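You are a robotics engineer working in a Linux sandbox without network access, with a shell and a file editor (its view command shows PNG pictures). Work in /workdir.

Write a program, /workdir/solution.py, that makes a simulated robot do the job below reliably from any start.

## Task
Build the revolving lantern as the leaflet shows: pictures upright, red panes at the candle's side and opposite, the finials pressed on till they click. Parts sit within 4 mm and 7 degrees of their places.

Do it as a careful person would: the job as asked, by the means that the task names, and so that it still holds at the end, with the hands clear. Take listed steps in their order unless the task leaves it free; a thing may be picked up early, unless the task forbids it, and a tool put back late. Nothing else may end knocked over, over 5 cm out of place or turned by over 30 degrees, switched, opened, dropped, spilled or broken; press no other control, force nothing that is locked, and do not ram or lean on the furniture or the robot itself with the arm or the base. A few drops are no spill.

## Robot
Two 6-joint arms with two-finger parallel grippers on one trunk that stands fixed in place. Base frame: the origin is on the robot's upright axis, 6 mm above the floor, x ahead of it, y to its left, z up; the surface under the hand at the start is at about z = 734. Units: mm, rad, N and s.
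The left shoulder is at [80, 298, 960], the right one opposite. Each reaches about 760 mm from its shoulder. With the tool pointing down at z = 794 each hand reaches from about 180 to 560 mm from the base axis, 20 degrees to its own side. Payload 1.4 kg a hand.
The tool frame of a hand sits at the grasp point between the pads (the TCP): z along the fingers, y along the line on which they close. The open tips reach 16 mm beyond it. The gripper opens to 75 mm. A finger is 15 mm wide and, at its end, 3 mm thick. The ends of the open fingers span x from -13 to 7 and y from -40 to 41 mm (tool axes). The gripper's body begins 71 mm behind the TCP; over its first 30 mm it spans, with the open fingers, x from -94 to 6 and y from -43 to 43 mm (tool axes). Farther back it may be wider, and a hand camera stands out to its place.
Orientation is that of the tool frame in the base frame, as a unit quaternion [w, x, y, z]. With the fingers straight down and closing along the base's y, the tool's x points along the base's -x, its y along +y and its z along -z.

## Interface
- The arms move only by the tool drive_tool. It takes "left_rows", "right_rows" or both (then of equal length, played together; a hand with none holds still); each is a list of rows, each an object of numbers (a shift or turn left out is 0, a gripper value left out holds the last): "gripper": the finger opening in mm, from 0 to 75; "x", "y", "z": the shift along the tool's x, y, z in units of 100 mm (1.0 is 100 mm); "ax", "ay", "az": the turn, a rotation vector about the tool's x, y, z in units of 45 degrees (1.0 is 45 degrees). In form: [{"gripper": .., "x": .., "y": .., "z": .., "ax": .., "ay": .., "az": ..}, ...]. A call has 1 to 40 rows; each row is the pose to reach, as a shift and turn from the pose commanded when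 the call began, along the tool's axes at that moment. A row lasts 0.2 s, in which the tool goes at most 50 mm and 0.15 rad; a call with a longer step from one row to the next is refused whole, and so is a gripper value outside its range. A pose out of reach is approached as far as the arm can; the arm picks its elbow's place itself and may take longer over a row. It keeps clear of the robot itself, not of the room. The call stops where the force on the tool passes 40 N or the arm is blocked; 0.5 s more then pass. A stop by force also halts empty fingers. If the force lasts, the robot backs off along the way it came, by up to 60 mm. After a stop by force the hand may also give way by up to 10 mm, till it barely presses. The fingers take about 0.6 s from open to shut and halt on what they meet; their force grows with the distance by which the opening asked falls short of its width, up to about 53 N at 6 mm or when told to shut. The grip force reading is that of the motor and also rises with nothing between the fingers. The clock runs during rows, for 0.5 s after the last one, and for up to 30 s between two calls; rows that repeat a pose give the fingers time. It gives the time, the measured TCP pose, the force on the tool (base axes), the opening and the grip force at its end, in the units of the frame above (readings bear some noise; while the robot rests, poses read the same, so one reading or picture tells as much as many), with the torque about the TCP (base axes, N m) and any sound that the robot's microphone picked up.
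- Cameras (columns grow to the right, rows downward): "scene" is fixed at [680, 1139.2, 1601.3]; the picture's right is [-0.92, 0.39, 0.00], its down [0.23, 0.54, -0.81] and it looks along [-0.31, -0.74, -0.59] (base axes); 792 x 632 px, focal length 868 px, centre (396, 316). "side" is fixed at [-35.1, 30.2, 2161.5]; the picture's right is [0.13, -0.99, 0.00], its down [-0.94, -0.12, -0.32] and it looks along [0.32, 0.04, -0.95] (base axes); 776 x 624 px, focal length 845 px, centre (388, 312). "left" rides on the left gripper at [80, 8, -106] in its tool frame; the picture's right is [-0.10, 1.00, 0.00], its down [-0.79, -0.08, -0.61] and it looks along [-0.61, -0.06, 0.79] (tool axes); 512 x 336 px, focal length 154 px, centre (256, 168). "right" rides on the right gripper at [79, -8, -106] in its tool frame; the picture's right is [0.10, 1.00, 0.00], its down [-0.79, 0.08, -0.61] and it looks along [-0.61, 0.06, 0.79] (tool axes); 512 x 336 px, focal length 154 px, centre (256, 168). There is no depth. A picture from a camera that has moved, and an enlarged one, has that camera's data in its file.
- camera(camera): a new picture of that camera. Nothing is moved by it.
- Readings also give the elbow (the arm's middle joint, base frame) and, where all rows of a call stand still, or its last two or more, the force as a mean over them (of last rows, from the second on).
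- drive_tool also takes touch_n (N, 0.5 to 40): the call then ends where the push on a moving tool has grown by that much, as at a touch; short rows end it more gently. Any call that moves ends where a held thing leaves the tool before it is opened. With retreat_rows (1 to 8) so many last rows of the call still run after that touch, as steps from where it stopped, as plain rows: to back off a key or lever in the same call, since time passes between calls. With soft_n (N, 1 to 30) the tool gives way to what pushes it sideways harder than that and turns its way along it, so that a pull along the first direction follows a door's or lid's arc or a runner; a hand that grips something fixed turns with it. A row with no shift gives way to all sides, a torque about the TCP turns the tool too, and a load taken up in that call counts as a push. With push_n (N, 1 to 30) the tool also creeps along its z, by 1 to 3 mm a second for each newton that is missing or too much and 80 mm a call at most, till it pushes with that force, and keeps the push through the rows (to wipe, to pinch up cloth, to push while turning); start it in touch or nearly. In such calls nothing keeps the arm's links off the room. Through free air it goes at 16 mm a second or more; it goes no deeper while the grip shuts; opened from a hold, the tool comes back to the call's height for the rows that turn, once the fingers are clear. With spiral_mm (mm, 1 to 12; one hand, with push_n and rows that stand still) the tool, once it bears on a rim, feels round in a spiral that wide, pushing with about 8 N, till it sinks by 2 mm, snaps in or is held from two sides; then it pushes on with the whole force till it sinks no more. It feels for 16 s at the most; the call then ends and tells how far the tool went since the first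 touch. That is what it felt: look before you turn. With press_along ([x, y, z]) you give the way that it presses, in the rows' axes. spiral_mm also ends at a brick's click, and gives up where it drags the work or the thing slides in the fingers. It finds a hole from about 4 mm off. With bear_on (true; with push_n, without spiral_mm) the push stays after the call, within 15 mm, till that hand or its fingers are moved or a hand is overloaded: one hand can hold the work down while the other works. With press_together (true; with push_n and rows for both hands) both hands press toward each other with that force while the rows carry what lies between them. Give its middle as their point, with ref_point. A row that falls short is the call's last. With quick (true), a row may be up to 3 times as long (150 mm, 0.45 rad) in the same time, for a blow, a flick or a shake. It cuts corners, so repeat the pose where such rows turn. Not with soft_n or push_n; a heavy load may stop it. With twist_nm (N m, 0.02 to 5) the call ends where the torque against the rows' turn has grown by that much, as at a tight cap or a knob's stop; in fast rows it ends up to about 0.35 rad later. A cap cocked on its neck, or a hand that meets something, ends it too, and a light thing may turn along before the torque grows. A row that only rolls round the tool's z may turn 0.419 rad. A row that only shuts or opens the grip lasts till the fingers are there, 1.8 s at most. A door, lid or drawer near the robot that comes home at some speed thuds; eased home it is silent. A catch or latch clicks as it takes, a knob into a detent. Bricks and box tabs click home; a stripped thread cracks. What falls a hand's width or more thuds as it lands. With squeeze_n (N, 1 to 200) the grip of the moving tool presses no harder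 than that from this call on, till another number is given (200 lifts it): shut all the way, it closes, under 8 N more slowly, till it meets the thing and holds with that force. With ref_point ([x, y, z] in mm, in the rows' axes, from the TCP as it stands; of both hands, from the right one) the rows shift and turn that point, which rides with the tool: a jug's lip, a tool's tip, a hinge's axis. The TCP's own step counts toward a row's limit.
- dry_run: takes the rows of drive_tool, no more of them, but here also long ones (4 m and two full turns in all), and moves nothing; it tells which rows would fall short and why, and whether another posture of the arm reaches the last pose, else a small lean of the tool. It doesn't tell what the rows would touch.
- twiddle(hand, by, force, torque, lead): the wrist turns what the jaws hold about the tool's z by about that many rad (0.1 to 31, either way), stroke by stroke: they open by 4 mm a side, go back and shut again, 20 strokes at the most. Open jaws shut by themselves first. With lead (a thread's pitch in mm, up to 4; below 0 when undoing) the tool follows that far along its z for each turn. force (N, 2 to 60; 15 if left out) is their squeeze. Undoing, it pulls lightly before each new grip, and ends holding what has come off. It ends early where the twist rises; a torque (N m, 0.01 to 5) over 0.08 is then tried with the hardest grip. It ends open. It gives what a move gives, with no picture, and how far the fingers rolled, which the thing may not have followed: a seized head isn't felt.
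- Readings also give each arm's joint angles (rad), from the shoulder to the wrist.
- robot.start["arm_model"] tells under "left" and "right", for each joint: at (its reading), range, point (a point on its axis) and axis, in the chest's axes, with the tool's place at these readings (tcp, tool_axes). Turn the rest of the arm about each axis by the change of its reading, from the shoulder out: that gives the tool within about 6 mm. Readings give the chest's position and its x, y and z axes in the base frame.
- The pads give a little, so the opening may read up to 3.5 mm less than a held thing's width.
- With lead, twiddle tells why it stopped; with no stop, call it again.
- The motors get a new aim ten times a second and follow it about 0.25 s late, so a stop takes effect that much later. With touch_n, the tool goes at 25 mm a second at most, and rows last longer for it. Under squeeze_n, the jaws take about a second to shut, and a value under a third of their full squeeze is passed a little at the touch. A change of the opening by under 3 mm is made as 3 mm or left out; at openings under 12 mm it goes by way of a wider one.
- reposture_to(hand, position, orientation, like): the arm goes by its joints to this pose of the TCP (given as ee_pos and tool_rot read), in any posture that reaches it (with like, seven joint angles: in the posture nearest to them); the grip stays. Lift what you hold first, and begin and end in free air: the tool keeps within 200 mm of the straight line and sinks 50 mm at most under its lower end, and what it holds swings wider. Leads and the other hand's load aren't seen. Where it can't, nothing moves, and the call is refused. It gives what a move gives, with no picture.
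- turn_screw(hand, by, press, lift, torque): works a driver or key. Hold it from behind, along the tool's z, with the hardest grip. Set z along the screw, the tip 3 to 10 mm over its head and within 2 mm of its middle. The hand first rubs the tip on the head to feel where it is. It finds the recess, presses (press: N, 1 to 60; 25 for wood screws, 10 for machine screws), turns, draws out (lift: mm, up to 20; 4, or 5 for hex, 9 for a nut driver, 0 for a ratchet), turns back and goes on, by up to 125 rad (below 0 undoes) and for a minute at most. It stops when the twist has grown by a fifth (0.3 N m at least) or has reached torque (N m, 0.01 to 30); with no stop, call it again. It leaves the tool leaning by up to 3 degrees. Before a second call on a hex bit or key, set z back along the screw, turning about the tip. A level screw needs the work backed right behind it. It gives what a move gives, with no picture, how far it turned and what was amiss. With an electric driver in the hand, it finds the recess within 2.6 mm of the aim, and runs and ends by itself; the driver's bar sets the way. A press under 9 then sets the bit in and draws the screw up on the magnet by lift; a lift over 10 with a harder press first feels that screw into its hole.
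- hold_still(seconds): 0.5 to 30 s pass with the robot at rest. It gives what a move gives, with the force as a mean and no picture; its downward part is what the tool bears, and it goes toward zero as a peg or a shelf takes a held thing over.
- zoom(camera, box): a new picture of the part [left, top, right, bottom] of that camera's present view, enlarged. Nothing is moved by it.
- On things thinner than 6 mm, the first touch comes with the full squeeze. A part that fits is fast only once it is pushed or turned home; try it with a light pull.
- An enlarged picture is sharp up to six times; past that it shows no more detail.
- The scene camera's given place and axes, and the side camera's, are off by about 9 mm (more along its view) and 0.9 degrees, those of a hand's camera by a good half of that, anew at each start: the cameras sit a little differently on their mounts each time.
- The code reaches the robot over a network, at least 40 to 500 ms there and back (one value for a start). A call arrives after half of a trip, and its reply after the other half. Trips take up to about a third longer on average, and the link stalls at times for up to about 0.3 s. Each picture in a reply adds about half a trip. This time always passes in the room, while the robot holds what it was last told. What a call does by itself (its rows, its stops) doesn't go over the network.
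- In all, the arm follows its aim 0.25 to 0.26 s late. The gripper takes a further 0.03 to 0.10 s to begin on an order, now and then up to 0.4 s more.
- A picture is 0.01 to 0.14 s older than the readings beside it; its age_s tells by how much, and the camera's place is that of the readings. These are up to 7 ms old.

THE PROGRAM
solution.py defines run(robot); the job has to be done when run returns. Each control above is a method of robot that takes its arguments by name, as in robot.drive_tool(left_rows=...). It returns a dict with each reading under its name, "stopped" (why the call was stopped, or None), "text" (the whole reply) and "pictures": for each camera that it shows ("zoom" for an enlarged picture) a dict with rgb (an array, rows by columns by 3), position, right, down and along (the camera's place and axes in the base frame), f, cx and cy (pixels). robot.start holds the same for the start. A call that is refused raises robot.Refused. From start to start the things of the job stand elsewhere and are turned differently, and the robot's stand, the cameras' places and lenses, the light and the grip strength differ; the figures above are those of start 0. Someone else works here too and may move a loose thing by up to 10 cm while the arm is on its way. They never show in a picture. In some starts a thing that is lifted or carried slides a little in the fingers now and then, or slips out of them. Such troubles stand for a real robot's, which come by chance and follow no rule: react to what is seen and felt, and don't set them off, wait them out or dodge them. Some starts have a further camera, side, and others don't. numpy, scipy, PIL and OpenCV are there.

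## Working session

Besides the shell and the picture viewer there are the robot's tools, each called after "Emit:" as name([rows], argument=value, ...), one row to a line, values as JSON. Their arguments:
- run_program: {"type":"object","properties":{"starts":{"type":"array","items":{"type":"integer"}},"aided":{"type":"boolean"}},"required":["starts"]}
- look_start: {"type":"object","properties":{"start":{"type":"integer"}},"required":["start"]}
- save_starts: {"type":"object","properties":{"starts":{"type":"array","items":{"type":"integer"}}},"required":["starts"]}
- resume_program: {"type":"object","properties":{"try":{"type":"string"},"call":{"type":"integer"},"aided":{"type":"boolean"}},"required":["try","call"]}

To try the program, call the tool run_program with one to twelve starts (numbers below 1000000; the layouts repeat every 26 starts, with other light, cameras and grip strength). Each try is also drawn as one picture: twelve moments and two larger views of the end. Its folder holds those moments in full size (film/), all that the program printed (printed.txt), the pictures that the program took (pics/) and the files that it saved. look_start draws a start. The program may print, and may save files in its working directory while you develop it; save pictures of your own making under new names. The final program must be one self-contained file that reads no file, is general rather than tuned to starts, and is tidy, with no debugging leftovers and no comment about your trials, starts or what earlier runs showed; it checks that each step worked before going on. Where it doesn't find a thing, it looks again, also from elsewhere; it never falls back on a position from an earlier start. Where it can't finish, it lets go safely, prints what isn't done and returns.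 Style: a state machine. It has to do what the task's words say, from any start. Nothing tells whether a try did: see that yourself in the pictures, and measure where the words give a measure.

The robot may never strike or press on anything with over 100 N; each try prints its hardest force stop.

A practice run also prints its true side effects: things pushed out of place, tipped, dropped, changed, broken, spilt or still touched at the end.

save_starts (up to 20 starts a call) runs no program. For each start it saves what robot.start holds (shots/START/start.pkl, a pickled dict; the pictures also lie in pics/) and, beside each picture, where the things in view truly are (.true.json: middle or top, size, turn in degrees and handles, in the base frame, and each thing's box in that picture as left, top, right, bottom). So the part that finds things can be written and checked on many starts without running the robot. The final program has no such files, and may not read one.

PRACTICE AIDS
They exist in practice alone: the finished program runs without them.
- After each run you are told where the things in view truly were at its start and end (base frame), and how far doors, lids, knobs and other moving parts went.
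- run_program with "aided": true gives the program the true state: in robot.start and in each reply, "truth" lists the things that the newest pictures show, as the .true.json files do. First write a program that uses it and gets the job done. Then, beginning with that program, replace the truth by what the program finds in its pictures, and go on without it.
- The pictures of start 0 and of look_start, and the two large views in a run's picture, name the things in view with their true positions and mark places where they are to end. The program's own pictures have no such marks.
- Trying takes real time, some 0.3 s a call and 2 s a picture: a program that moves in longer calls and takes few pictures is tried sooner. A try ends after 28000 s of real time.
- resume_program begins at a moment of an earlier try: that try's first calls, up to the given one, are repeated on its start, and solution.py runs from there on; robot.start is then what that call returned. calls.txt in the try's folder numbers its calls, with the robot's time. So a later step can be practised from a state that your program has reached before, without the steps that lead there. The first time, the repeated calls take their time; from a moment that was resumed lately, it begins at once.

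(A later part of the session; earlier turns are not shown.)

```bash
cd /workdir && wc -l src/* && cat build.py
```

```text
   129 src/10_geometry.py
    69 src/20_belief.py
   335 src/30_arm.py
   133 src/40_shape.py
   137 src/45_parts.py
   238 src/50_view.py
   375 src/55_scene.py
   363 src/60_plan.py
   312 src/70_work.py
   573 src/80_job.py
   139 src/90_dev.py
    59 src/kin.py
   108 src/vis0.py
  2970 total
#!/usr/bin/env python3
"""build.py final | dev [STOP_AT] [run-folder call] ; optional tmp/patch.py is exec'd with job"""
import sys,glob,zipfile,base64,os
s=''.join(open(f).read() for f in sorted(glob.glob('src/[1-8][0-9]_*.py')))
a=sys.argv[1:]
if a[0]=='dev':
    ck=None
    if len(a)>2: ck=(int(a[3]),base64.b64encode(zipfile.ZipFile(f'runs/{a[2]}/rec.zip').read('ck%04d'%int(a[3]))).decode())
    s+=open('src/90_dev.py').read()+'\nOFFLINE=False\nSTOP_AT=%r\nPATCH=%r\nCHECKPOINT=%r\n'%(a[1] if len(a)>1 else '',os.environ.get('PATCH',''),ck)
compile(s,'solution.py','exec'); open('solution.py','w').write(s); print(len(s.split('\n')),'lines')
```

```bash
cd /workdir && cat src/80_job*
```

```text
# ---------------------------------------------------------------- the lantern

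class Lantern:
    """The seats of the parts. Pane k stands between posts k and k + 1; the even ones face the candle's side."""

    def __init__(self, base):
        def seat(name, place, turns, **sizes):
            return Seat(name, base, place @ turned(turns), **sizes)

        self.candle = seat("the candle's well", shift(*WELL, 5), 24, rims=(15,), spare=4)
        self.spindle = seat("the centre hole", shift(z=6), 24, rims=(14,))
        self.wheel = seat("the spindle", shift(z=68), 24, rims=(75, 41), tip=34)
        self.posts = [seat(f"socket {k + 1}", shift(*CORNERS[k], 6), 4, rims=(14,)) for k in range(4)]
        self.panes = [seat(f"side {k + 1}", QUARTERS[k] @ shift(0, 56, 20), 2, rims=(147, 124)) for k in range(4)]
        self.frame = seat("the pegs", shift(z=144.3), 4, rims=(23,))
        self.finials = [seat(f"peg {k + 1}", shift(*CORNERS[k], 155), 24, rims=(12,), unsnapped=True) for k in range(4)]

    def seats(self):
        return [self.candle, self.spindle, self.wheel, *self.posts, *self.panes, self.frame, *self.finials]


# ---------------------------------------------------------------- the job

EASY = 5.0      # a transfer that costs more is strained or crowded, and worth some preparing
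RACK_RIM = np.c_[round_rectangle(52, 62, 8), np.full(16, 10)]


class State(enum.Enum):
    SURVEY = enum.auto()
    DECIDE = enum.auto()
    SEARCH = enum.auto()
    CALIBRATE = enum.auto()
    CHOOSE_SITE = enum.auto()
    CLEAR_SITE = enum.auto()
    PLACE_BASE = enum.auto()
    DRAW_BASE = enum.auto()
    FIT_CANDLE = enum.auto()
    FIT_SPINDLE = enum.auto()
    FIT_WHEEL = enum.auto()
    FIT_POST = enum.auto()
    SORT_PANES = enum.auto()
    FIT_PANE = enum.auto()
    PULL_RACK = enum.auto()
    RETURN_RACK = enum.auto()
    FIT_FRAME = enum.auto()
    FIT_FINIAL = enum.auto()
    PRESS_FINIAL = enum.auto()
    PICK = enum.auto()
    CARRY = enum.auto()
    INSERT = enum.auto()
    LET_GO = enum.auto()
    INSPECT = enum.auto()
    RECOVER = enum.auto()
    FINISH = enum.auto()
    DONE = enum.auto()


class Job:
    """The state machine. Each state is the method of its name, which returns the next state.

    DECIDE chooses the first of the leaflet's steps that isn't done. That step's state plans one transfer,
    which PICK, CARRY, INSERT and LET_GO carry out. Trouble in any state leads to RECOVER.
    """

    def __init__(self, robot):
        self.robot, self.scene = robot, Scene(robot)
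        self.worker = Worker(self.scene)
        self.planner, self.lantern = self.worker.planner, Lantern(self.scene.base)
        self.state = State.SURVEY
        self.plan = self.origin = None      # the transfer in hand, and the seat that its thing came from
        self.deliveries = 0                 # how often that transfer's seat has been tried
        self.troubles = 0                   # since the last thing that worked
        self.visits = collections.Counter()     # by state
        self.shifts = collections.Counter()     # by thing
        self.presses = collections.Counter()    # by seat
        self.uncalibrated = list(self.scene.arms)
        self.site = self.table_top = self.rack_home = self.red_panes = None
        self.rack_returned = self.inspected = False

    def run(self):
        while self.state is not State.DONE:
            self.step()

    def step(self):
        state = self.state
        self.visits[state] += 1
        self.planner.daring = ramp(self.troubles, 0.5, 3)
        try:
            self.state = getattr(self, state.name.lower())()
        except Exception as trouble:
            print(f"{state.name}: {trouble}")
            self.troubles += 1
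            self.state = State.RECOVER if self.troubles < 12 else State.FINISH

    def progress(self):
        self.troubles, self.inspected = 0, False
        return State.DECIDE

    def decide(self):
        lantern = self.lantern
        if self.visits[State.DECIDE] > 160:
            return State.FINISH
        if self.plan and self.plan.arm.held:
            return State.CARRY
        if self.uncalibrated and not self.scene.base.lost:
            return State.CALIBRATE
        if self.missing():
            return State.SEARCH
        if self.site is None:
            return State.CHOOSE_SITE
        if self.unpressed():
            return State.PRESS_FINIAL
        if all(seat.part for seat in lantern.panes) and self.rack_is_away():
            if self.troubles < 3 or all(seat.part for seat in lantern.finials):
                return State.RETURN_RACK
        for seats, state in (([self.site], State.CLEAR_SITE), ([lantern.candle], State.FIT_CANDLE),
                             ([lantern.spindle], State.FIT_SPINDLE), ([lantern.wheel], State.FIT_WHEEL),
                             (lantern.posts, State.FIT_POST), (lantern.panes, State.FIT_PANE),
                             ([lantern.frame], State.FIT_FRAME), (lantern.finials, State.FIT_FINIAL)):
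            if not all(seat.part for seat in seats):
                return state
        return State.FINISH if self.inspected else State.INSPECT

    # ------------------------------------------------------------ finding things

    def lost(self):
        return [thing for thing in self.scene.things if thing.lost and thing.rests is not None]

    def missing(self):
        """The lost things that the job can't do without."""
        scene = self.scene
        racks = [rack for rack in (scene.post_rack, scene.pane_rack) if len(scene.family(rack)) == 1]
        return [thing for thing in self.lost() if thing not in (scene.leaflet, *racks)]

    def nearest_arm(self, place):
        """The arm nearest to a place, of those whose hand is empty."""
        return min(self.scene.arms, key=lambda arm: (bool(arm.held), norm(arm.linkage.root - place)))

    def search_with(self, cameras):
        """Looks for the lost things. Large ones come first, so that pieces of them aren't taken for small ones."""
        for large, camera in itertools.product((True, False), cameras):
            if things := [thing for thing in self.lost() if (thing.shape.radius > 90) == large]:
                view = camera.take()
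                self.scene.balance(view)
                self.scene.align(camera)
                for thing in things:
                    self.scene.find(view, thing)

    def survey(self):
        for arm in self.scene.arms:
            arm.anchor(self.robot.start)
        self.worker.park(*self.scene.arms)
        self.search_with(self.scene.fixed)
        return State.DECIDE

    def calibrate(self):
        """Views of the base from several postures tell how an arm differs from its readings."""
        scene = self.scene
        arm, good = min(self.uncalibrated, key=lambda a: norm(a.linkage.root - scene.base.middle())), 0
        for number in range(9):
            self.worker.face(arm, [scene.base], roll=0.3 + 0.35 * min(number, 4), margin=50)
            if good == 0:
                scene.check_table()
            good += scene.look([arm.camera], [scene.base]) == [True]
            if number == 0:
                scene.balance(arm.camera.take())
                scene.look_at_fingers(arm)
            if good == 5:
                self.uncalibrated.remove(arm)
                self.worker.park(arm)
                return self.progress()
        scene.base.lost = True
        raise Trouble(f"the {arm.side} camera does not find the base")

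    def trace(self, thing, carrier, world):
        """Looks whether a lost thing is at a pose in a rack or in the lantern."""
        if thing.lost and carrier is not self.scene.table and not carrier.lost:
            arm = self.nearest_arm(world[:3, 3])
            thing.parent, thing.value = carrier, inv(carrier.world()) @ world
            self.worker.face(arm, [thing])
            if not self.scene.seek([arm.camera.take_of(thing.corners(), 30)], thing, carrier, [world]):
                thing.forget()

    def search(self):
        """Looks for lost things where they were handled, with the fixed cameras, and with the hands' from place to place."""
        scene, plan = self.scene, self.plan
        if plan:
            self.trace(plan.thing, self.origin.on, self.origin.goals()[0])
            self.trace(plan.thing, plan.seat.on, plan.goal())
        if self.missing():
            self.worker.park(*scene.arms)
            self.search_with(scene.fixed)
        for x, y in zip(*grid([350, 520], [0, -220, 220, -420, 420])):
            if self.missing():
                spots = around(80) + [x, y, scene.table_z() + 10]
                arm = self.nearest_arm(spots[0])
                with contextlib.suppress(NoWay):
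                    self.worker.park(arm.other)
                    self.worker.travel(arm, self.planner.viewpoint(arm, spots, distance=350, margin=60), 75)
                    self.search_with([arm.camera])
        if self.missing() and not (plan and plan.arm.held):
            raise Trouble("not found: " + ", ".join(thing.name for thing in self.missing()))
        return State.DECIDE if self.inspected else State.INSPECT

    def inspect(self):
        """Looks the lantern over. A seat is open again if two views show its part amiss, and none shows it in place."""
        scene, plan, seats = self.scene, self.plan, self.lantern.seats()
        if plan and plan.seat in seats and plan.thing.rides_on(scene.base):
            plan.seat.part = plan.thing
        for seat in seats:
            if seat.part and not seat.part.rides_on(scene.base):
                self.reopen(seat)
        faults = {seat: [] for seat in seats if seat.part and not scene.base.lost}
        for arm in itertools.islice(itertools.cycle([arm for arm in scene.arms if not arm.held]), 3):
            if faults:
                self.look_over(arm, faults)
        for seat, sightings in faults.items():
            if len(sightings) >= 2 * seat.part.firm:
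                seat.part.lost = not any(sightings)
                self.reopen(seat)
        self.inspected = True
        return State.DECIDE

    def look_over(self, arm, faults):
        """Strikes off the seats that one view shows to be in order. For the others it notes whether the part was seen."""
        scene, parts = self.scene, [seat.part for seat in faults]
        self.worker.face(arm, parts, margin=40)
        view = arm.camera.take_of(np.vstack([part.corners() for part in parts]), 45)
        scene.unsettle(scene.base, 0.04)
        for seat in list(faults) if scene.observe([view], scene.base) else ():
            before, part = scene.belief.save(), seat.part
            found = scene.observe([view], part, 70 if part.firm else 20)
            in_place = found and seat.holds(part)
            if part.firm:
                scene.belief.restore(before)
            if in_place or found is None and part.firm and not faults[seat]:
                seat.take(part)
                del faults[seat]
            elif found is not None:
                faults[seat].append(found)

    def reopen(self, seat):
        seat.part.firm = False
        seat.part, seat.unsnapped = None, seat in self.lantern.finials

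    # ------------------------------------------------------------ one transfer

    def undertake(self, plan):
        self.plan, self.deliveries = plan, 0
        thing, scene = plan.thing, self.scene
        rims = {scene.post_rack: (14,), scene.pane_rack: (23,)}.get(thing.parent, ())
        self.origin = Seat("the place it came from", thing.parent, thing.value[None], rims=rims)
        return State.PICK

    def pick(self):
        self.scene.check_table()
        self.worker.pick(self.plan)
        return State.CARRY

    def carry(self):
        """Takes the held thing to its seat. If it doesn't get in there, it is put back to be taken anew."""
        arm, thing = self.plan.arm, self.plan.thing
        plan = self.deliveries < 3 and self.planner.onward(arm, self.plan.seat) or self.way_out(arm)
        if not plan:
            raise Trouble(f"the {thing.name} can't be put anywhere as it is held")
        self.plan, self.deliveries = plan, self.deliveries + 1
        self.worker.carry(plan)
        return State.INSERT

    def way_out(self, arm):
        """A plan to put the held thing back, or else on the table, from where a pane could not be taken again."""
        plan = self.planner.onward(arm, self.origin)
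        return plan or arm.held.name != "pane" and self.planner.onward(arm, self.free_spots(arm.held))

    def insert(self):
        self.worker.insert(self.plan)
        return State.LET_GO

    def let_go(self):
        self.shifts[self.plan.thing] += 1
        self.worker.leave(self.plan)
        return State.DECIDE if self.plan.seat is self.origin else self.progress()

    # ------------------------------------------------------------ making room

    def loose(self):
        scene = self.scene
        fixtures = scene.base, scene.leaflet, scene.post_rack, scene.pane_rack
        return [thing for thing in scene.known() if thing.parent is scene.table and thing not in fixtures]

    def inside_table(self, places):
        """How far places are within the outline of all that first stood on the table."""
        return -(places[..., :2] @ self.table_top[:, :2].T + self.table_top[:, 2]).max(-1)

    def free_spots(self, thing, zone=None):
        """A seat on the table: places outside a zone of balls where a thing is in nobody's way."""
        scene, here = self.scene, inv(self.scene.table.world()) @ thing.world()
        here = thing.rests[np.argmax(thing.rests[:, 2, 2] * here[2, 2] + np.sin(tilt_of(thing.rests)) * np.sin(tilt_of(here)))]
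        if tilt_of(here) > 0.8:
            here = here @ turn("z", np.arctan2(here[2, 1], here[2, 0]) - np.arctan2(*thing.world()[2, 1::-1]))
        x, y = grid(np.arange(220, 600, 12), np.arange(-560, 600, 12))
        middle = apply(here, thing.shape.middle)
        radius = norm((apply(here, thing.shape.corners) - middle)[:, :2]).max()
        balls = np.c_[x, y, 0 * x + scene.table_z(), 0 * x + radius][:, None]
        with supposed([scene.outline], there=thing is not scene.base):
            room = self.planner.gap(balls, [thing])
        if zone is not None:
            room = np.minimum(room, (cdist(balls[:, 0, :2], zone[:, :2]) - zone[:, 3]).min(1) - radius)
        inside = self.inside_table(balls[:, 0]) - 0.4 * radius
        costs = 4 * ramp(room + radius / 4, 60, 20) + 2 * ramp(inside, 25, 0) + norm(balls[:, 0, :3] - thing.middle()) / 400
        left, best = np.flatnonzero((room + radius / 4 > 22) & (inside > 0)), []
        while len(left) and len(best) < 40:
            best.append(left[costs[left].argmin()])
            left = left[np.hypot(x[left] - x[best[-1]], y[left] - y[best[-1]]) > 40]
        spot, angle = grid(np.array(best, int), ALL_WAYS[::2])
        poses = shift(x[spot], y[spot]) @ turn("z", angle) @ shift(*-middle[:2]) @ here
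        return Seat("a free spot", scene.table, poses, costs[spot])

    def lay_down(self, thing, zone=None, seat=None, most=np.inf):
        """A plan to move a thing to a free spot from which it gets to its seat at less than some cost."""
        spots, base, outline = self.free_spots(thing, zone), self.scene.base, self.scene.outline
        place = {"finial": (56, 56, 155), "top frame": (0, 0, 145), "vane wheel": (0, 0, 110)}.get(thing.name, (0, 0, 25))
        seat = seat or Seat("its seat", base, inv(base.world()) @ outline.world() @ shift(*place) @ turned(24), rims=(23,))
        with supposed([outline], there=thing.name == "finial"):
            onward = self.planner.prospects(thing, spots.goals(), seat)
        spots.costs = spots.costs + np.where(onward < most, 2 * onward, np.inf if zone is None else 50)
        return self.planner.transfer(thing, spots)

    def set_aside(self, zone, margin):
        """A plan to move one loose thing away from a zone of balls, if there is any."""
        things = [thing for thing in self.loose() if thing.gap(zone) < margin]
        plan = first(self.lay_down(thing, zone) for thing in things)
        if things and plan is None:
            raise Trouble(f"the {things[0].name} can't be moved out of the way")
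        return plan

    def choose_site(self):
        """Finds a place for the base that both arms reach, clear of the racks."""
        scene = self.scene
        on_table = [thing for thing in scene.known() if thing.parent is scene.table]
        self.table_top = ConvexHull(np.vstack([thing.corners()[:, :2] for thing in on_table])).equations
        x, y = grid(np.arange(320, 470, 10), np.arange(-60, 120, 10))
        sites = shift(x, y)
        balls = moved(scene.table.world() @ sites, scene.base.shape.balls)
        room = self.planner.gap(balls, [scene.base, *self.loose()])
        costs = ((x - 365) / 60) ** 2 + (y / 70) ** 2 + 12 * ramp(room, 70, 10) ** 2
        costs += 0.5 * sum(thing.gap(balls) < 22 for thing in self.loose())
        costs += 6 * ramp(self.inside_table(balls).min(1), -5, -70) ** 2
        best = costs.argmin()
        angle, quarter = grid([0, -0.1, 0.1], SQUARE_WAYS)
        self.site = Seat("the site", scene.table, sites[best] @ turn("z", angle + quarter), 10 * np.abs(angle))
        scene.outline.parent, scene.outline.value = scene.table, sites[best]
        return State.CLEAR_SITE

    def clear_site(self):
        """Moves what lies on the site, and finials that the lantern would keep the hands from."""
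        scene = self.scene

        def blocked(finial):
            with supposed([scene.outline], there=True), supposed([scene.base, scene.spindle, *scene.posts], there=False):
                return all(self.planner.grip_costs(arm, finial, handling(finial)).min() > EASY - 1 for arm in scene.arms)

        plan = self.set_aside(moved(scene.outline.world(), scene.base.shape.balls), 18) or first(
            self.lay_down(finial, most=EASY - 1) for finial in scene.finials if self.shifts[finial] < 2 and blocked(finial))
        return self.undertake(plan) if plan else State.PLACE_BASE

    def place_base(self):
        plan = self.planner.transfer(self.scene.base, self.site)
        return self.undertake(plan) if plan else State.DRAW_BASE

    def draw_base(self):
        """Hooks a base that is too far to lift and draws it a little toward an arm, or first clears its way."""
        base, how = self.scene.base, hooking()
        arm = self.nearest_arm(base.middle())
        costs = self.planner.grip_costs(arm, base, how)
        way = 60 * unit((arm.linkage.root - base.middle()) * [1, 1, 0])
        if not np.isfinite(costs.min()) or self.shifts[base] > 4:
            raise Trouble("the base is out of reach")
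        if clearing := self.set_aside(moved(shift(*0.7 * way) @ base.world(), base.shape.balls), 5):
            return self.undertake(clearing)
        self.shifts[base] += 1
        self.scene.check_table()
        self.worker.drag(Transfer(costs.min(), arm, base, how, costs.argmin()), way)
        return self.progress()

    # ------------------------------------------------------------ the leaflet's steps

    def unused(self, things):
        return [thing for thing in things if all(seat.part is not thing for seat in self.lantern.seats())]

    def handiest(self, choices):
        """Of (things, seat) pairs, the first easy transfer, or else the cheapest one."""
        plans = []
        for things, seat in choices:
            plans.append(cheapest(self.planner.transfer(thing, seat) for thing in things))
            if plans[-1] and plans[-1].cost < EASY:
                return plans[-1]
        return cheapest(plans)

    def fit(self, things, *seats):
        """Plans to bring one of the things to one of the seats, or first to a handier place on the table."""
        things = self.unused(things)
        plan = self.handiest((things, seat) for seat in seats)
        loose = [thing for thing in things if thing.parent is not self.scene.post_rack and self.shifts[thing] < 4]
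        if plan is None or plan.cost > EASY:
            plan = first(self.lay_down(thing, seat=seats[0], most=EASY - 1) for thing in loose) or plan
        plan = plan or first(self.lay_down(thing, seat=seats[0]) for thing in loose)
        if plan is None:
            for thing in loose:
                thing.lost |= thing.parent is self.scene.table
            raise Trouble(f"no {things[0].name} can be brought to {seats[0].name}")
        return self.undertake(plan)

    def open_seats(self, seats, supply):
        """The seats without a part, those first that are farthest from the arm beside the supply."""
        root = self.nearest_arm(supply.middle()).linkage.root
        return sorted((seat for seat in seats if not seat.part), key=lambda seat: -norm(seat.where()[:3, 3] - root))

    def fit_candle(self):
        return self.fit([self.scene.candle], self.lantern.candle)

    def fit_spindle(self):
        return self.fit([self.scene.spindle], self.lantern.spindle)

    def fit_wheel(self):
        return self.fit([self.scene.wheel], self.lantern.wheel)

    def fit_post(self):
        return self.fit(self.scene.posts, *self.open_seats(self.lantern.posts, self.scene.post_rack))

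    def sort_panes(self):
        """Looks at the panes in their rack till two of them are clearly the red ones."""
        scene, arm = self.scene, self.nearest_arm(self.scene.pane_rack.middle())
        samples = [[0.5] * 3 for _ in scene.panes]
        for _ in range(5):
            spots = np.vstack([apply(pane.world(), PANE_GROUND[::4]) for pane in scene.panes])
            self.worker.travel(arm, self.planner.viewpoint(arm, spots, scene.panes, margin=45), 75)
            if not scene.identify(arm.camera, scene.pane_rack, scene.pane_rack.world() @ shift(y=[0, -12, 12])):
                raise Trouble("the pane rack is not where it was")
            view = arm.camera.take_of(spots, 40)
            for pane, sample in zip(scene.panes, samples):
                if scene.observe([view], pane):
                    sample += list(scene.redness(view, pane))
            redness = np.array([np.mean(sample) for sample in samples])
            if np.diff(np.sort(redness))[1] > 0.4:
                self.red_panes = [scene.panes[k] for k in np.argsort(redness)[2:]]
                return self.progress()
        raise Trouble("the panes' colours are not clear")

    def panes_for(self, seat):
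        red = seat in self.lantern.panes[::2]
        return [pane for pane in self.unused(self.scene.panes) if (pane in self.red_panes) == red]

    def fit_pane(self):
        if self.red_panes is None:
            return State.SORT_PANES
        plan = self.handiest((self.panes_for(seat), seat) for seat in self.open_seats(self.lantern.panes, self.scene.pane_rack))
        if plan and (plan.cost < EASY or self.troubles > 3 or self.rack_is_away()):
            return self.undertake(plan)
        return State.PULL_RACK

    def fit_frame(self):
        return self.fit([self.scene.frame], self.lantern.frame)

    def fit_finial(self):
        seats = sorted((seat for seat in self.lantern.finials if not seat.part), key=lambda seat: -seat.where()[0, 3])
        return self.fit(self.scene.finials, *seats)

    def unpressed(self):
        return [seat for seat in self.lantern.finials if seat.part and seat.unsnapped and self.presses[seat] < 4]

    def press_finial(self):
        """A finial that lay on its side needs a new grip to be pressed home."""
        seat = self.unpressed()[0]
        self.presses[seat] += 1
        self.worker.press_home(seat)
        return self.progress()

    # ------------------------------------------------------------ a pane rack that stands too far away

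    def rack_is_away(self):
        off = np.zeros(6) if self.rack_home is None else to_step(inv(self.rack_home) @ self.scene.pane_rack.value)
        mm, rad = (42, 0.44) if self.rack_returned else (20, 0.25)
        return norm(off[:2]) > mm or abs(off[5]) > rad

    def plan_slide(self, goals, costs):
        """The best way to slide the pane rack to one of some poses on the table, once loose things are cleared."""
        scene, rack = self.scene, self.scene.pane_rack
        goals, costs = goals[np.argsort(costs)[:160]], np.sort(costs)[:160]
        ways = scene.table.world() @ np.array([between(rack.value, goal, np.linspace(0.2, 1, 7)) for goal in goals])
        zones = moved(ways, RACK_RIM).reshape(len(goals), -1, 4)
        costs += self.planner.crowding(self.planner.gap(zones, scene.family(rack) + self.loose()))
        costs += 2 * sum(thing.gap(zones) < 8 for thing in self.loose())
        sideways = np.abs((inv(rack.value) @ goals)[:, 0, 3] - (inv(goals) @ rack.value)[:, 0, 3]) / 2
        choices = [(handling(rack), costs)] + [(towing(pane), costs + sideways / 3) for pane in scene.family(rack)[1:]]
        with supposed(self.loose(), there=False):
            plans = (self.planner.transfer(rack, Seat("the rack's place", scene.table, goals, cost, sliding=True), how)
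                     for how, cost in choices)
            return next(plans) or cheapest(plans)

    def slide_rack(self, plan, home):
        """Slides the pane rack, or first clears its way."""
        way = between(plan.thing.world() @ plan.entry @ inv(plan.grip), plan.goal(), np.linspace(0, 1, 12))
        hand = self.planner.all_balls(plan.arm, plan.arm.solve(way @ plan.grip)).reshape(-1, 4)
        hand = hand[hand[:, 2] - hand[:, 3] < self.scene.table_z() + 30]
        if clearing := self.set_aside(np.vstack([moved(way[1:], RACK_RIM).reshape(-1, 4), hand]), 6):
            return self.undertake(clearing)
        self.scene.check_table()
        self.worker.slide(plan, way)
        self.rack_returned = home
        return self.progress()

    def pull_rack(self):
        """Draws the rack nearer, to where the panes that are still in it can be taken."""
        scene, rack = self.scene, self.scene.pane_rack
        if self.rack_home is None:
            self.rack_home = rack.value
        x, y = (self.nearest_arm(rack.middle()).linkage.root - rack.middle())[:2]
        way, far, angle = grid(np.arctan2(y, x) + np.linspace(-1, 1, 7), np.arange(25, 330, 20), np.linspace(-0.5, 0.5, 5))
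        goals = shift(far * np.cos(way), far * np.sin(way)) @ rack.value @ turn("z", angle)
        costs = far / 100 + np.abs(angle) + np.where(self.inside_table(goals[:, :3, 3]) > 50, 0, np.inf)
        for seat in self.open_seats(self.lantern.panes, rack):
            for pane in self.panes_for(seat):
                if pane.parent is rack:
                    costs += np.minimum(self.planner.prospects(pane, scene.table.world() @ goals @ pane.value, seat), 20) / 2
        plan = self.plan_slide(goals, costs)
        if plan is None:
            raise Trouble("the pane rack can't be drawn nearer")
        return self.slide_rack(plan, home=False)

    def return_rack(self):
        """Slides the rack back to where it stood, or as near to that as the arm reaches."""
        way, far, angle = grid(ALL_WAYS[::3], [4, 18, 32], [0, -0.17, 0.17, -0.34, 0.34])
        plan = self.plan_slide(self.rack_home @ shift(far * np.cos(way), far * np.sin(way)) @ turn("z", angle),
                               (far / 18) ** 2 + (angle / 0.2) ** 2)
        if plan is None:
            raise Trouble("the pane rack can't be slid back")
        return self.slide_rack(plan, home=True)

    # ------------------------------------------------------------ trouble, and the end

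    def recover(self):
        """Finds out what the hands still hold and lifts them clear."""
        self.inspected = False
        for arm in self.scene.arms:
            self.worker.back_off(arm)
        return State.SEARCH

    def finish(self):
        """Sets down what a hand still holds, takes the hands away and tells what isn't done."""
        for arm in self.scene.arms:
                self.worker.back_off(arm)
                if plan := arm.held and self.way_out(arm):
                    self.worker.set_down(plan)
                if arm.held:
                    self.worker.abandon(arm)
                self.worker.park(arm)
        for seat in self.lantern.seats():
            if not seat.part:
                print(f"Not done: no part sits at {seat.name}.")
            elif seat.unsnapped:
                print(f"Not done: the finial on {seat.name} has not clicked.")
        if self.rack_is_away():
            print("Not done: the pane rack is not back in its place.")
        return State.DONE


def run(robot):
    Job(robot).run()
```

```bash
cd /workdir && cat src/70_work*
```

```text
# ---------------------------------------------------------------- skills

WEIGHTS = {"base": 3.0, "candle": 0.15, "spindle": 0.6, "vane wheel": 0.15, "post": 0.35, "pane": 0.4,
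           "top frame": 0.9, "finial": 0.35}
SWINGS = shift(z=8) @ turn("y", [0, -0.3, 0.3, -0.6, 0.6, -0.9, 0.9, -1.2, 1.2]) @ shift(z=-8)


class Worker:
    """The moves that the job is made of. Each checks its outcome and raises Trouble if it is wrong."""

    def __init__(self, scene):
        self.scene, self.planner = scene, Planner(scene)

    # ------------------------------------------------------------ getting about

    def travel(self, arm, goal, opening=None):
        widest = max(arm.opening, opening or 0)
        try:
            corners = self.planner.way(arm, goal, widest)
        except NoWay:
            if not arm.other.held:
                arm.other.glide(self.planner.way(arm.other, self.rest(arm.other), arm.other.opening))
            corners = self.planner.way(arm, goal, widest, 10)
        arm.glide(corners, opening)

    @staticmethod
    def rest(arm):
        """The posture in which an arm is high and swung out of every camera's way."""
        return np.array([1.35 * np.sign(arm.linkage.root[1]), -0.1, 1.35, 1.5, 0, 0])

    def park(self, *arms):
        for arm in arms:
            if norm(arm.q - self.rest(arm)) > 0.2 and not arm.held:
                self.travel(arm, self.rest(arm))

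    def make_room(self, arm, postures):
        """Sends the other arm away if it is near these postures."""
        balls = self.planner.all_balls
        if ball_gap(balls(arm, postures), balls(arm.other, arm.other.q)).min() < 45:
            self.park(arm.other)

    def face(self, arm, things, **options):
        """Takes an arm's camera to where it sees the things."""
        points = np.vstack([moved(thing.world(), thing.shape.balls)[::4, :3] for thing in things])
        self.travel(arm, self.planner.viewpoint(arm, points, things, **options), 75)

    def back_off(self, arm):
        """Checks whether the hand still holds its thing, and takes it away from anything close by."""
        if arm.held:
            arm.grip(0)
            if arm.opening < 0.4 * arm.held_width:
                arm.held.forget()
                arm.held, arm.load = None, 0.0
        self.rise_clear(arm)

    def rise_clear(self, arm):
        load = arm.held and (arm.held, arm.held.value)
        if self.planner.clearance(arm, arm.q, arm.opening, load) < 8:
            q, inside = arm.joints(shift(z=np.arange(10, 190, 10)) @ arm.tool())
            q = q[:max(1, np.argmin(np.r_[inside, -1] > 0))]
            arm.follow(q[:np.argmax(np.minimum(self.planner.clearance(arm, q, arm.opening, load), 15)) + 1])

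    # ------------------------------------------------------------ taking things

    def relocate(self, camera, thing):
        """Makes sure where a thing is before the fingers go down to it."""
        scene, before, missing = self.scene, thing.world(), thing
        if thing.name == "finial" and thing.parent is scene.table:
            spot = shift(*thing.middle()[:2], thing.corners()[:, 2].min())
            found = scene.identify(camera, thing, spot @ turn("z", yaw_of(before)) @ thing.rests)
        elif scene.family(thing) == [scene.base]:
            found = scene.identify(camera, thing, before[None])
        else:
            carriers = [thing.parent] if isinstance(thing.parent, Thing) else []
            scene.unsettle(thing, 0.2)
            *carried, found = scene.look([camera], [*carriers, thing], thing.corners(), 40)
            missing = thing.parent if carried == [False] else thing
        if not found:
            missing.lost = True
            scene.find(camera.take(), missing)
            raise Trouble(f"the {missing.name} is not where it was")
        change = to_step(inv(before) @ thing.world())
        if norm(change[:3]) > 20 or norm(change[3:]) > 0.25:
            raise Trouble(f"the {thing.name} lies otherwise than planned for")
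        if thing.parent is scene.pane_rack:     # the jaws are to set it upright, since a leaning pane jams in its slot
            thing.value = shift(*apply(thing.value, 11 * UP) - 11 * UP) @ turn("z", yaw_of(thing.value))

    def approach(self, plan):
        """Brings the fingers over a thing, looks at it, and goes down to the grip."""
        arm, thing, how = plan.arm, plan.thing, plan.how

        def tool(height):
            return shift(z=height) @ thing.world() @ plan.entry

        postures = arm.solve(tool(np.array([how.lift, 0])))
        self.make_room(arm, postures)
        self.travel(arm, postures[0], how.width + how.gap)
        self.relocate(arm.camera, thing)
        bias = np.zeros(6)
        for top, bottom in (how.lift, how.lift - 18), (how.lift - 6, 3), (18, 0), (18, 0), (18, 0):
            arm.stroke(*tool(np.array([top, bottom])) @ from_step(-bias), 0.5)
            miss = to_step(inv(tool(bottom)) @ arm.tool())
            bias += 0.6 * miss
            if norm(miss[:3]) > 12:
                raise Trouble(f"the fingers don't get to the {thing.name}")
            if bottom == 0 and norm(miss[:3]) < 2:
                break

    def grasp(self, plan):
        arm, thing, how = plan.arm, plan.thing, plan.how
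        self.approach(plan)
        for opening in () if np.allclose(plan.entry, plan.grip) else how.width + np.arange(24, 0, -3.4):
            arm.grip(opening)
        arm.grip(0)
        if not max(how.width - 4.5, 1) < arm.opening < how.width + 4:
            arm.grip(how.width + how.gap)
            raise Trouble(f"the fingers missed the {thing.name}")
        held = inv(arm.tool()) @ thing.world()
        step = to_step(held @ plan.entry) * [1, 0, 1, 0, 1, 0]
        thing.put(arm.hand, arm.tool() @ from_step(step) @ inv(plan.grip), spread([2, 1, 2], 0.04), arm.tool())
        arm.held, arm.held_width, arm.heard = thing, arm.opening, ""

    def pick(self, plan):
        """Takes a thing and lifts it. If its rack comes along, it is put down again."""
        scene, arm, thing = self.scene, plan.arm, plan.thing
        carrier, place = thing.parent, thing.value
        self.grasp(plan)
        arm.load, start = WEIGHTS[thing.name], arm.tool()
        arm.line(shift(z=plan.how.lift) @ arm.tool(), 7)
        scene.unsettle(thing, 0.3)
        if arm.opening < 0.4 * arm.held_width:
            raise Trouble(f"the {thing.name} has slipped out of the fingers")
        if carrier is not scene.table and scene.has_risen(arm.camera, carrier, arm.tool() @ inv(start)):
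            arm.line(start, 5)
            self.release(arm, carrier, carrier.world() @ place, plan.how.lift)
            scene.unsettle(carrier, 0.5)
            raise Trouble(f"the {carrier.name} hangs on the {thing.name}")
        if scene.look([arm.camera], [thing]) == [False]:
            self.find_in_fingers(arm, [arm.camera])
        self.rise_clear(arm)

    def find_in_fingers(self, arm, cameras):
        """Finds a held thing that has swung far round between the pads."""
        poses = arm.tool() @ SWINGS @ arm.held.value
        views = [camera.take_of(np.vstack(apply(poses, arm.held.shape.corners)), 10) for camera in cameras]
        if not self.scene.seek(views, arm.held, arm.hand, poses):
            raise Trouble(f"the {arm.held.name} is not seen in the fingers")

    # ------------------------------------------------------------ putting things in their seats

    def carry(self, plan):
        """Brings the held thing over its seat, with the other hand's camera watching."""
        arm, seat, goal = plan.arm, plan.seat, plan.goal()
        postures = arm.solve(shift(z=[seat.depth, seat.spare, seat.depth + HOVER]) @ goal @ plan.grip)
        if not seat.rims:
            self.make_room(arm, postures)
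            self.scene.check_table()
            self.travel(arm, postures[-1])
            return
        balls = plan.thing.shape.balls[:, :3]
        lowest = balls[balls[:, 2] < balls[:, 2].min() + 1]
        points = np.vstack([part[np.linspace(0, len(part) - 1, 12).astype(int)] for part in (lowest, balls)])
        points = apply(shift(z=seat.depth) @ goal, points)
        across = points.mean(0) - (arm.tool(postures[0]) @ arm.camera.value)[:3, 3]
        lookout = self.planner.viewpoint(arm.other, points, [plan.thing], across, postures)
        self.travel(arm.other, lookout, 75)
        self.scene.check_table()
        self.travel(arm, postures[-1])
        if norm(arm.other.q - lookout) > 0.1:
            self.travel(arm.other, lookout)

    def watch(self, plan):
        """Looks at a part and at what is round its seat; tells whether the part is found."""
        scene, part, seat = self.scene, plan.thing, plan.seat
        places = np.vstack([part.corners(), part.corners() - min(2 * seat.depth, 40) * UP])
        carriers = [seat.on] if isinstance(seat.on, Thing) else []
        for carrier in carriers:
            scene.unsettle(carrier, 0.04)
        *carried, found = scene.look(plan.cameras(), [*carriers, part], places)
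        if carried == [False]:
            seat.on.lost = True
            raise Trouble(f"the {seat.on.name} is not where it was")
        return found

    def insert(self, plan):
        """Lowers the held part into its seat, in strokes that each make up for the last ones' misses."""
        arm, part, seat = plan.arm, plan.thing, plan.seat
        bias, tip, rims, first_goal = np.zeros(6), shift(z=seat.tip), list(seat.rims), plan.goal()

        def tool(height, aside=(0, 0)):
            return shift(*aside, height) @ plan.goal() @ tip @ from_step(-bias) @ inv(part.value @ tip)

        def stroke(rim, depth, aside=(0, 0)):
            arm.stroke(tool(rim + 18, aside), tool(rim - depth, aside), 0.6)
            return to_step(inv(shift(*aside, rim - depth) @ plan.goal() @ tip) @ part.world() @ tip)

        def seen(share):
            """How far the part is beside its seat, and how high over it."""
            self.scene.unsettle(part, share)
            if not self.watch(plan):
                self.find_in_fingers(arm, plan.cameras())
            if norm((plan.goal() - first_goal)[:2, 3]) > 20:
                raise Trouble(f"{seat.name} has shifted")
            x, y, z = ((part.world() - plan.goal()) @ tip)[:3, 3]
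            return np.hypot(x, y), z

        seen(0.4)
        for _ in range(4):
            bias += 0.8 * stroke(seat.depth, -5)
            if not rims or seen(0.08)[0] < 6:
                break
        else:
            raise Trouble(f"the {part.name} does not get over {seat.name}")
        failures = 0
        while rims:
            aside = 0.5 * np.sqrt(max(failures - 2, 0)) * np.array([np.cos(2.4 * failures), np.sin(2.4 * failures)])
            bias += 0.4 * stroke(rims[0], 6, aside) * [1, 1, 0, 1, 1, 1]
            beside, height = seen(0.08)
            if height < rims[0] - 2.5 and beside < 7:
                rims.pop(0)
            elif (failures := failures + 1) > 12:
                raise Trouble(f"the {part.name} does not go into {seat.name}")
        arm.line(tool(seat.spare - 1.5), 5)
        if seat.rims and not seat.unsnapped and (part.world() - plan.goal())[2, 3] > seat.spare + 1.5:
            arm.press(7)

    def release(self, arm, carrier, world, lift):
        """Lets go of the held thing, which is expected to settle at that pose, and rises clear of it."""
        thing = arm.held
        arm.relax()
        arm.grip(arm.opening + 15)
        arm.held = None
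        thing.put(carrier, world, np.zeros(6))
        self.scene.unsettle(thing, 0.3)
        arm.line(shift(z=lift) @ arm.tool(), 7)

    def leave(self, plan):
        """Lets go of a part in its seat and checks that it sits there. A snap fit held from above is pressed home first."""
        arm, part, seat = plan.arm, plan.thing, plan.seat
        pressed = seat.unsnapped and arm.tool()[2, 2] < -0.83
        for force in (15, 22, 28, 34) if pressed else ():
            if not arm.clicked():
                arm.press(force)
        self.release(arm, seat.on, plan.goal(), 36)
        seat.unsnapped &= not arm.clicked()
        if not self.watch(plan):
            part.lost = True
            raise Trouble(f"the {part.name} did not stay at {seat.name}")
        if seat.on is not self.scene.base or not seat.rims:
            seat.part = part
        elif seat.holds(part):
            seat.take(part)
        else:
            raise Trouble(f"the {part.name} does not sit right at {seat.name}")
        if pressed and seat.unsnapped:
            raise Trouble(f"the finial on {seat.name} does not click")

    def press_home(self, seat):
        """Takes a finial that rests on its peg from above, and presses it home."""
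        plan = self.planner.transfer(seat.part, Seat(seat.name, seat.on, seat.part.value[None]))
        if plan is None:
            raise Trouble(f"no hand reaches the finial on {seat.name}")
        self.grasp(plan)
        self.leave(dataclasses.replace(plan, seat=seat))

    def set_down(self, plan):
        """Puts the held thing down without looking."""
        arm = plan.arm
        self.travel(arm, arm.solve(shift(z=plan.seat.depth + HOVER) @ plan.goal() @ plan.grip))
        arm.line(plan.goal() @ plan.grip, 5)
        self.release(arm, plan.seat.on, plan.goal(), 36)

    def abandon(self, arm):
        """Lowers the held thing where it is, as far as there is room, and lets go."""
        poses = shift(z=-np.arange(0, 500, 4)) @ arm.tool()
        q, inside = arm.joints(poses)
        room = self.planner.clearance(arm, q, arm.opening, (arm.held, arm.held.value))
        arm.line(poses[np.argmin((inside > 0.05) & (room > 8))], 8)
        self.release(arm, self.scene.table, arm.held.world(), 36)

    # ------------------------------------------------------------ sliding things over the table

    def drag(self, plan, way):
        """Spreads the fingertips in a hole of a thing that is too far to take, and draws it nearer by the vector way."""
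        arm, thing = plan.arm, plan.thing
        self.approach(plan)
        arm.grip(24)
        arm.line(shift(*way) @ arm.tool(), 5, push=3)
        arm.relax()
        arm.grip(0)
        arm.line(arm.tool() @ shift(z=-45), 8)
        if not self.scene.identify(arm.camera, thing, pose(None, np.outer([0.6, 0.85, 0.35, 0.1], way)) @ thing.world()):
            raise Trouble(f"the {thing.name} is not where it was drawn to")

    def slide(self, plan, way):
        """Grips a thing and slides it over the table, through the poses of a straight way."""
        arm, thing, table = plan.arm, plan.thing, self.scene.table
        self.make_room(arm, arm.solve(way @ plan.grip))
        self.grasp(plan)
        aim = way[-1] @ inv(thing.value)
        try:
            arm.line(aim, 8)
            arm.line(shift(*0.8 * (aim - arm.tool())[:2, 3]) @ aim, 5)
        finally:
            there = inv(table.world()) @ thing.world()
            self.release(arm, table, table.world() @ shift(*there[:2, 3]) @ turn("z", yaw_of(there)), plan.how.lift)
        for part in self.scene.family(thing)[1:]:
            part.doubt(spread([6, 0.5, 0], [0.03, 0, 0]), part.world())
        if not self.scene.identify(arm.camera, thing, thing.world() @ shift(x=[0, -15, 15])):
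            raise Trouble(f"the {thing.name} is not where it was slid to")
```

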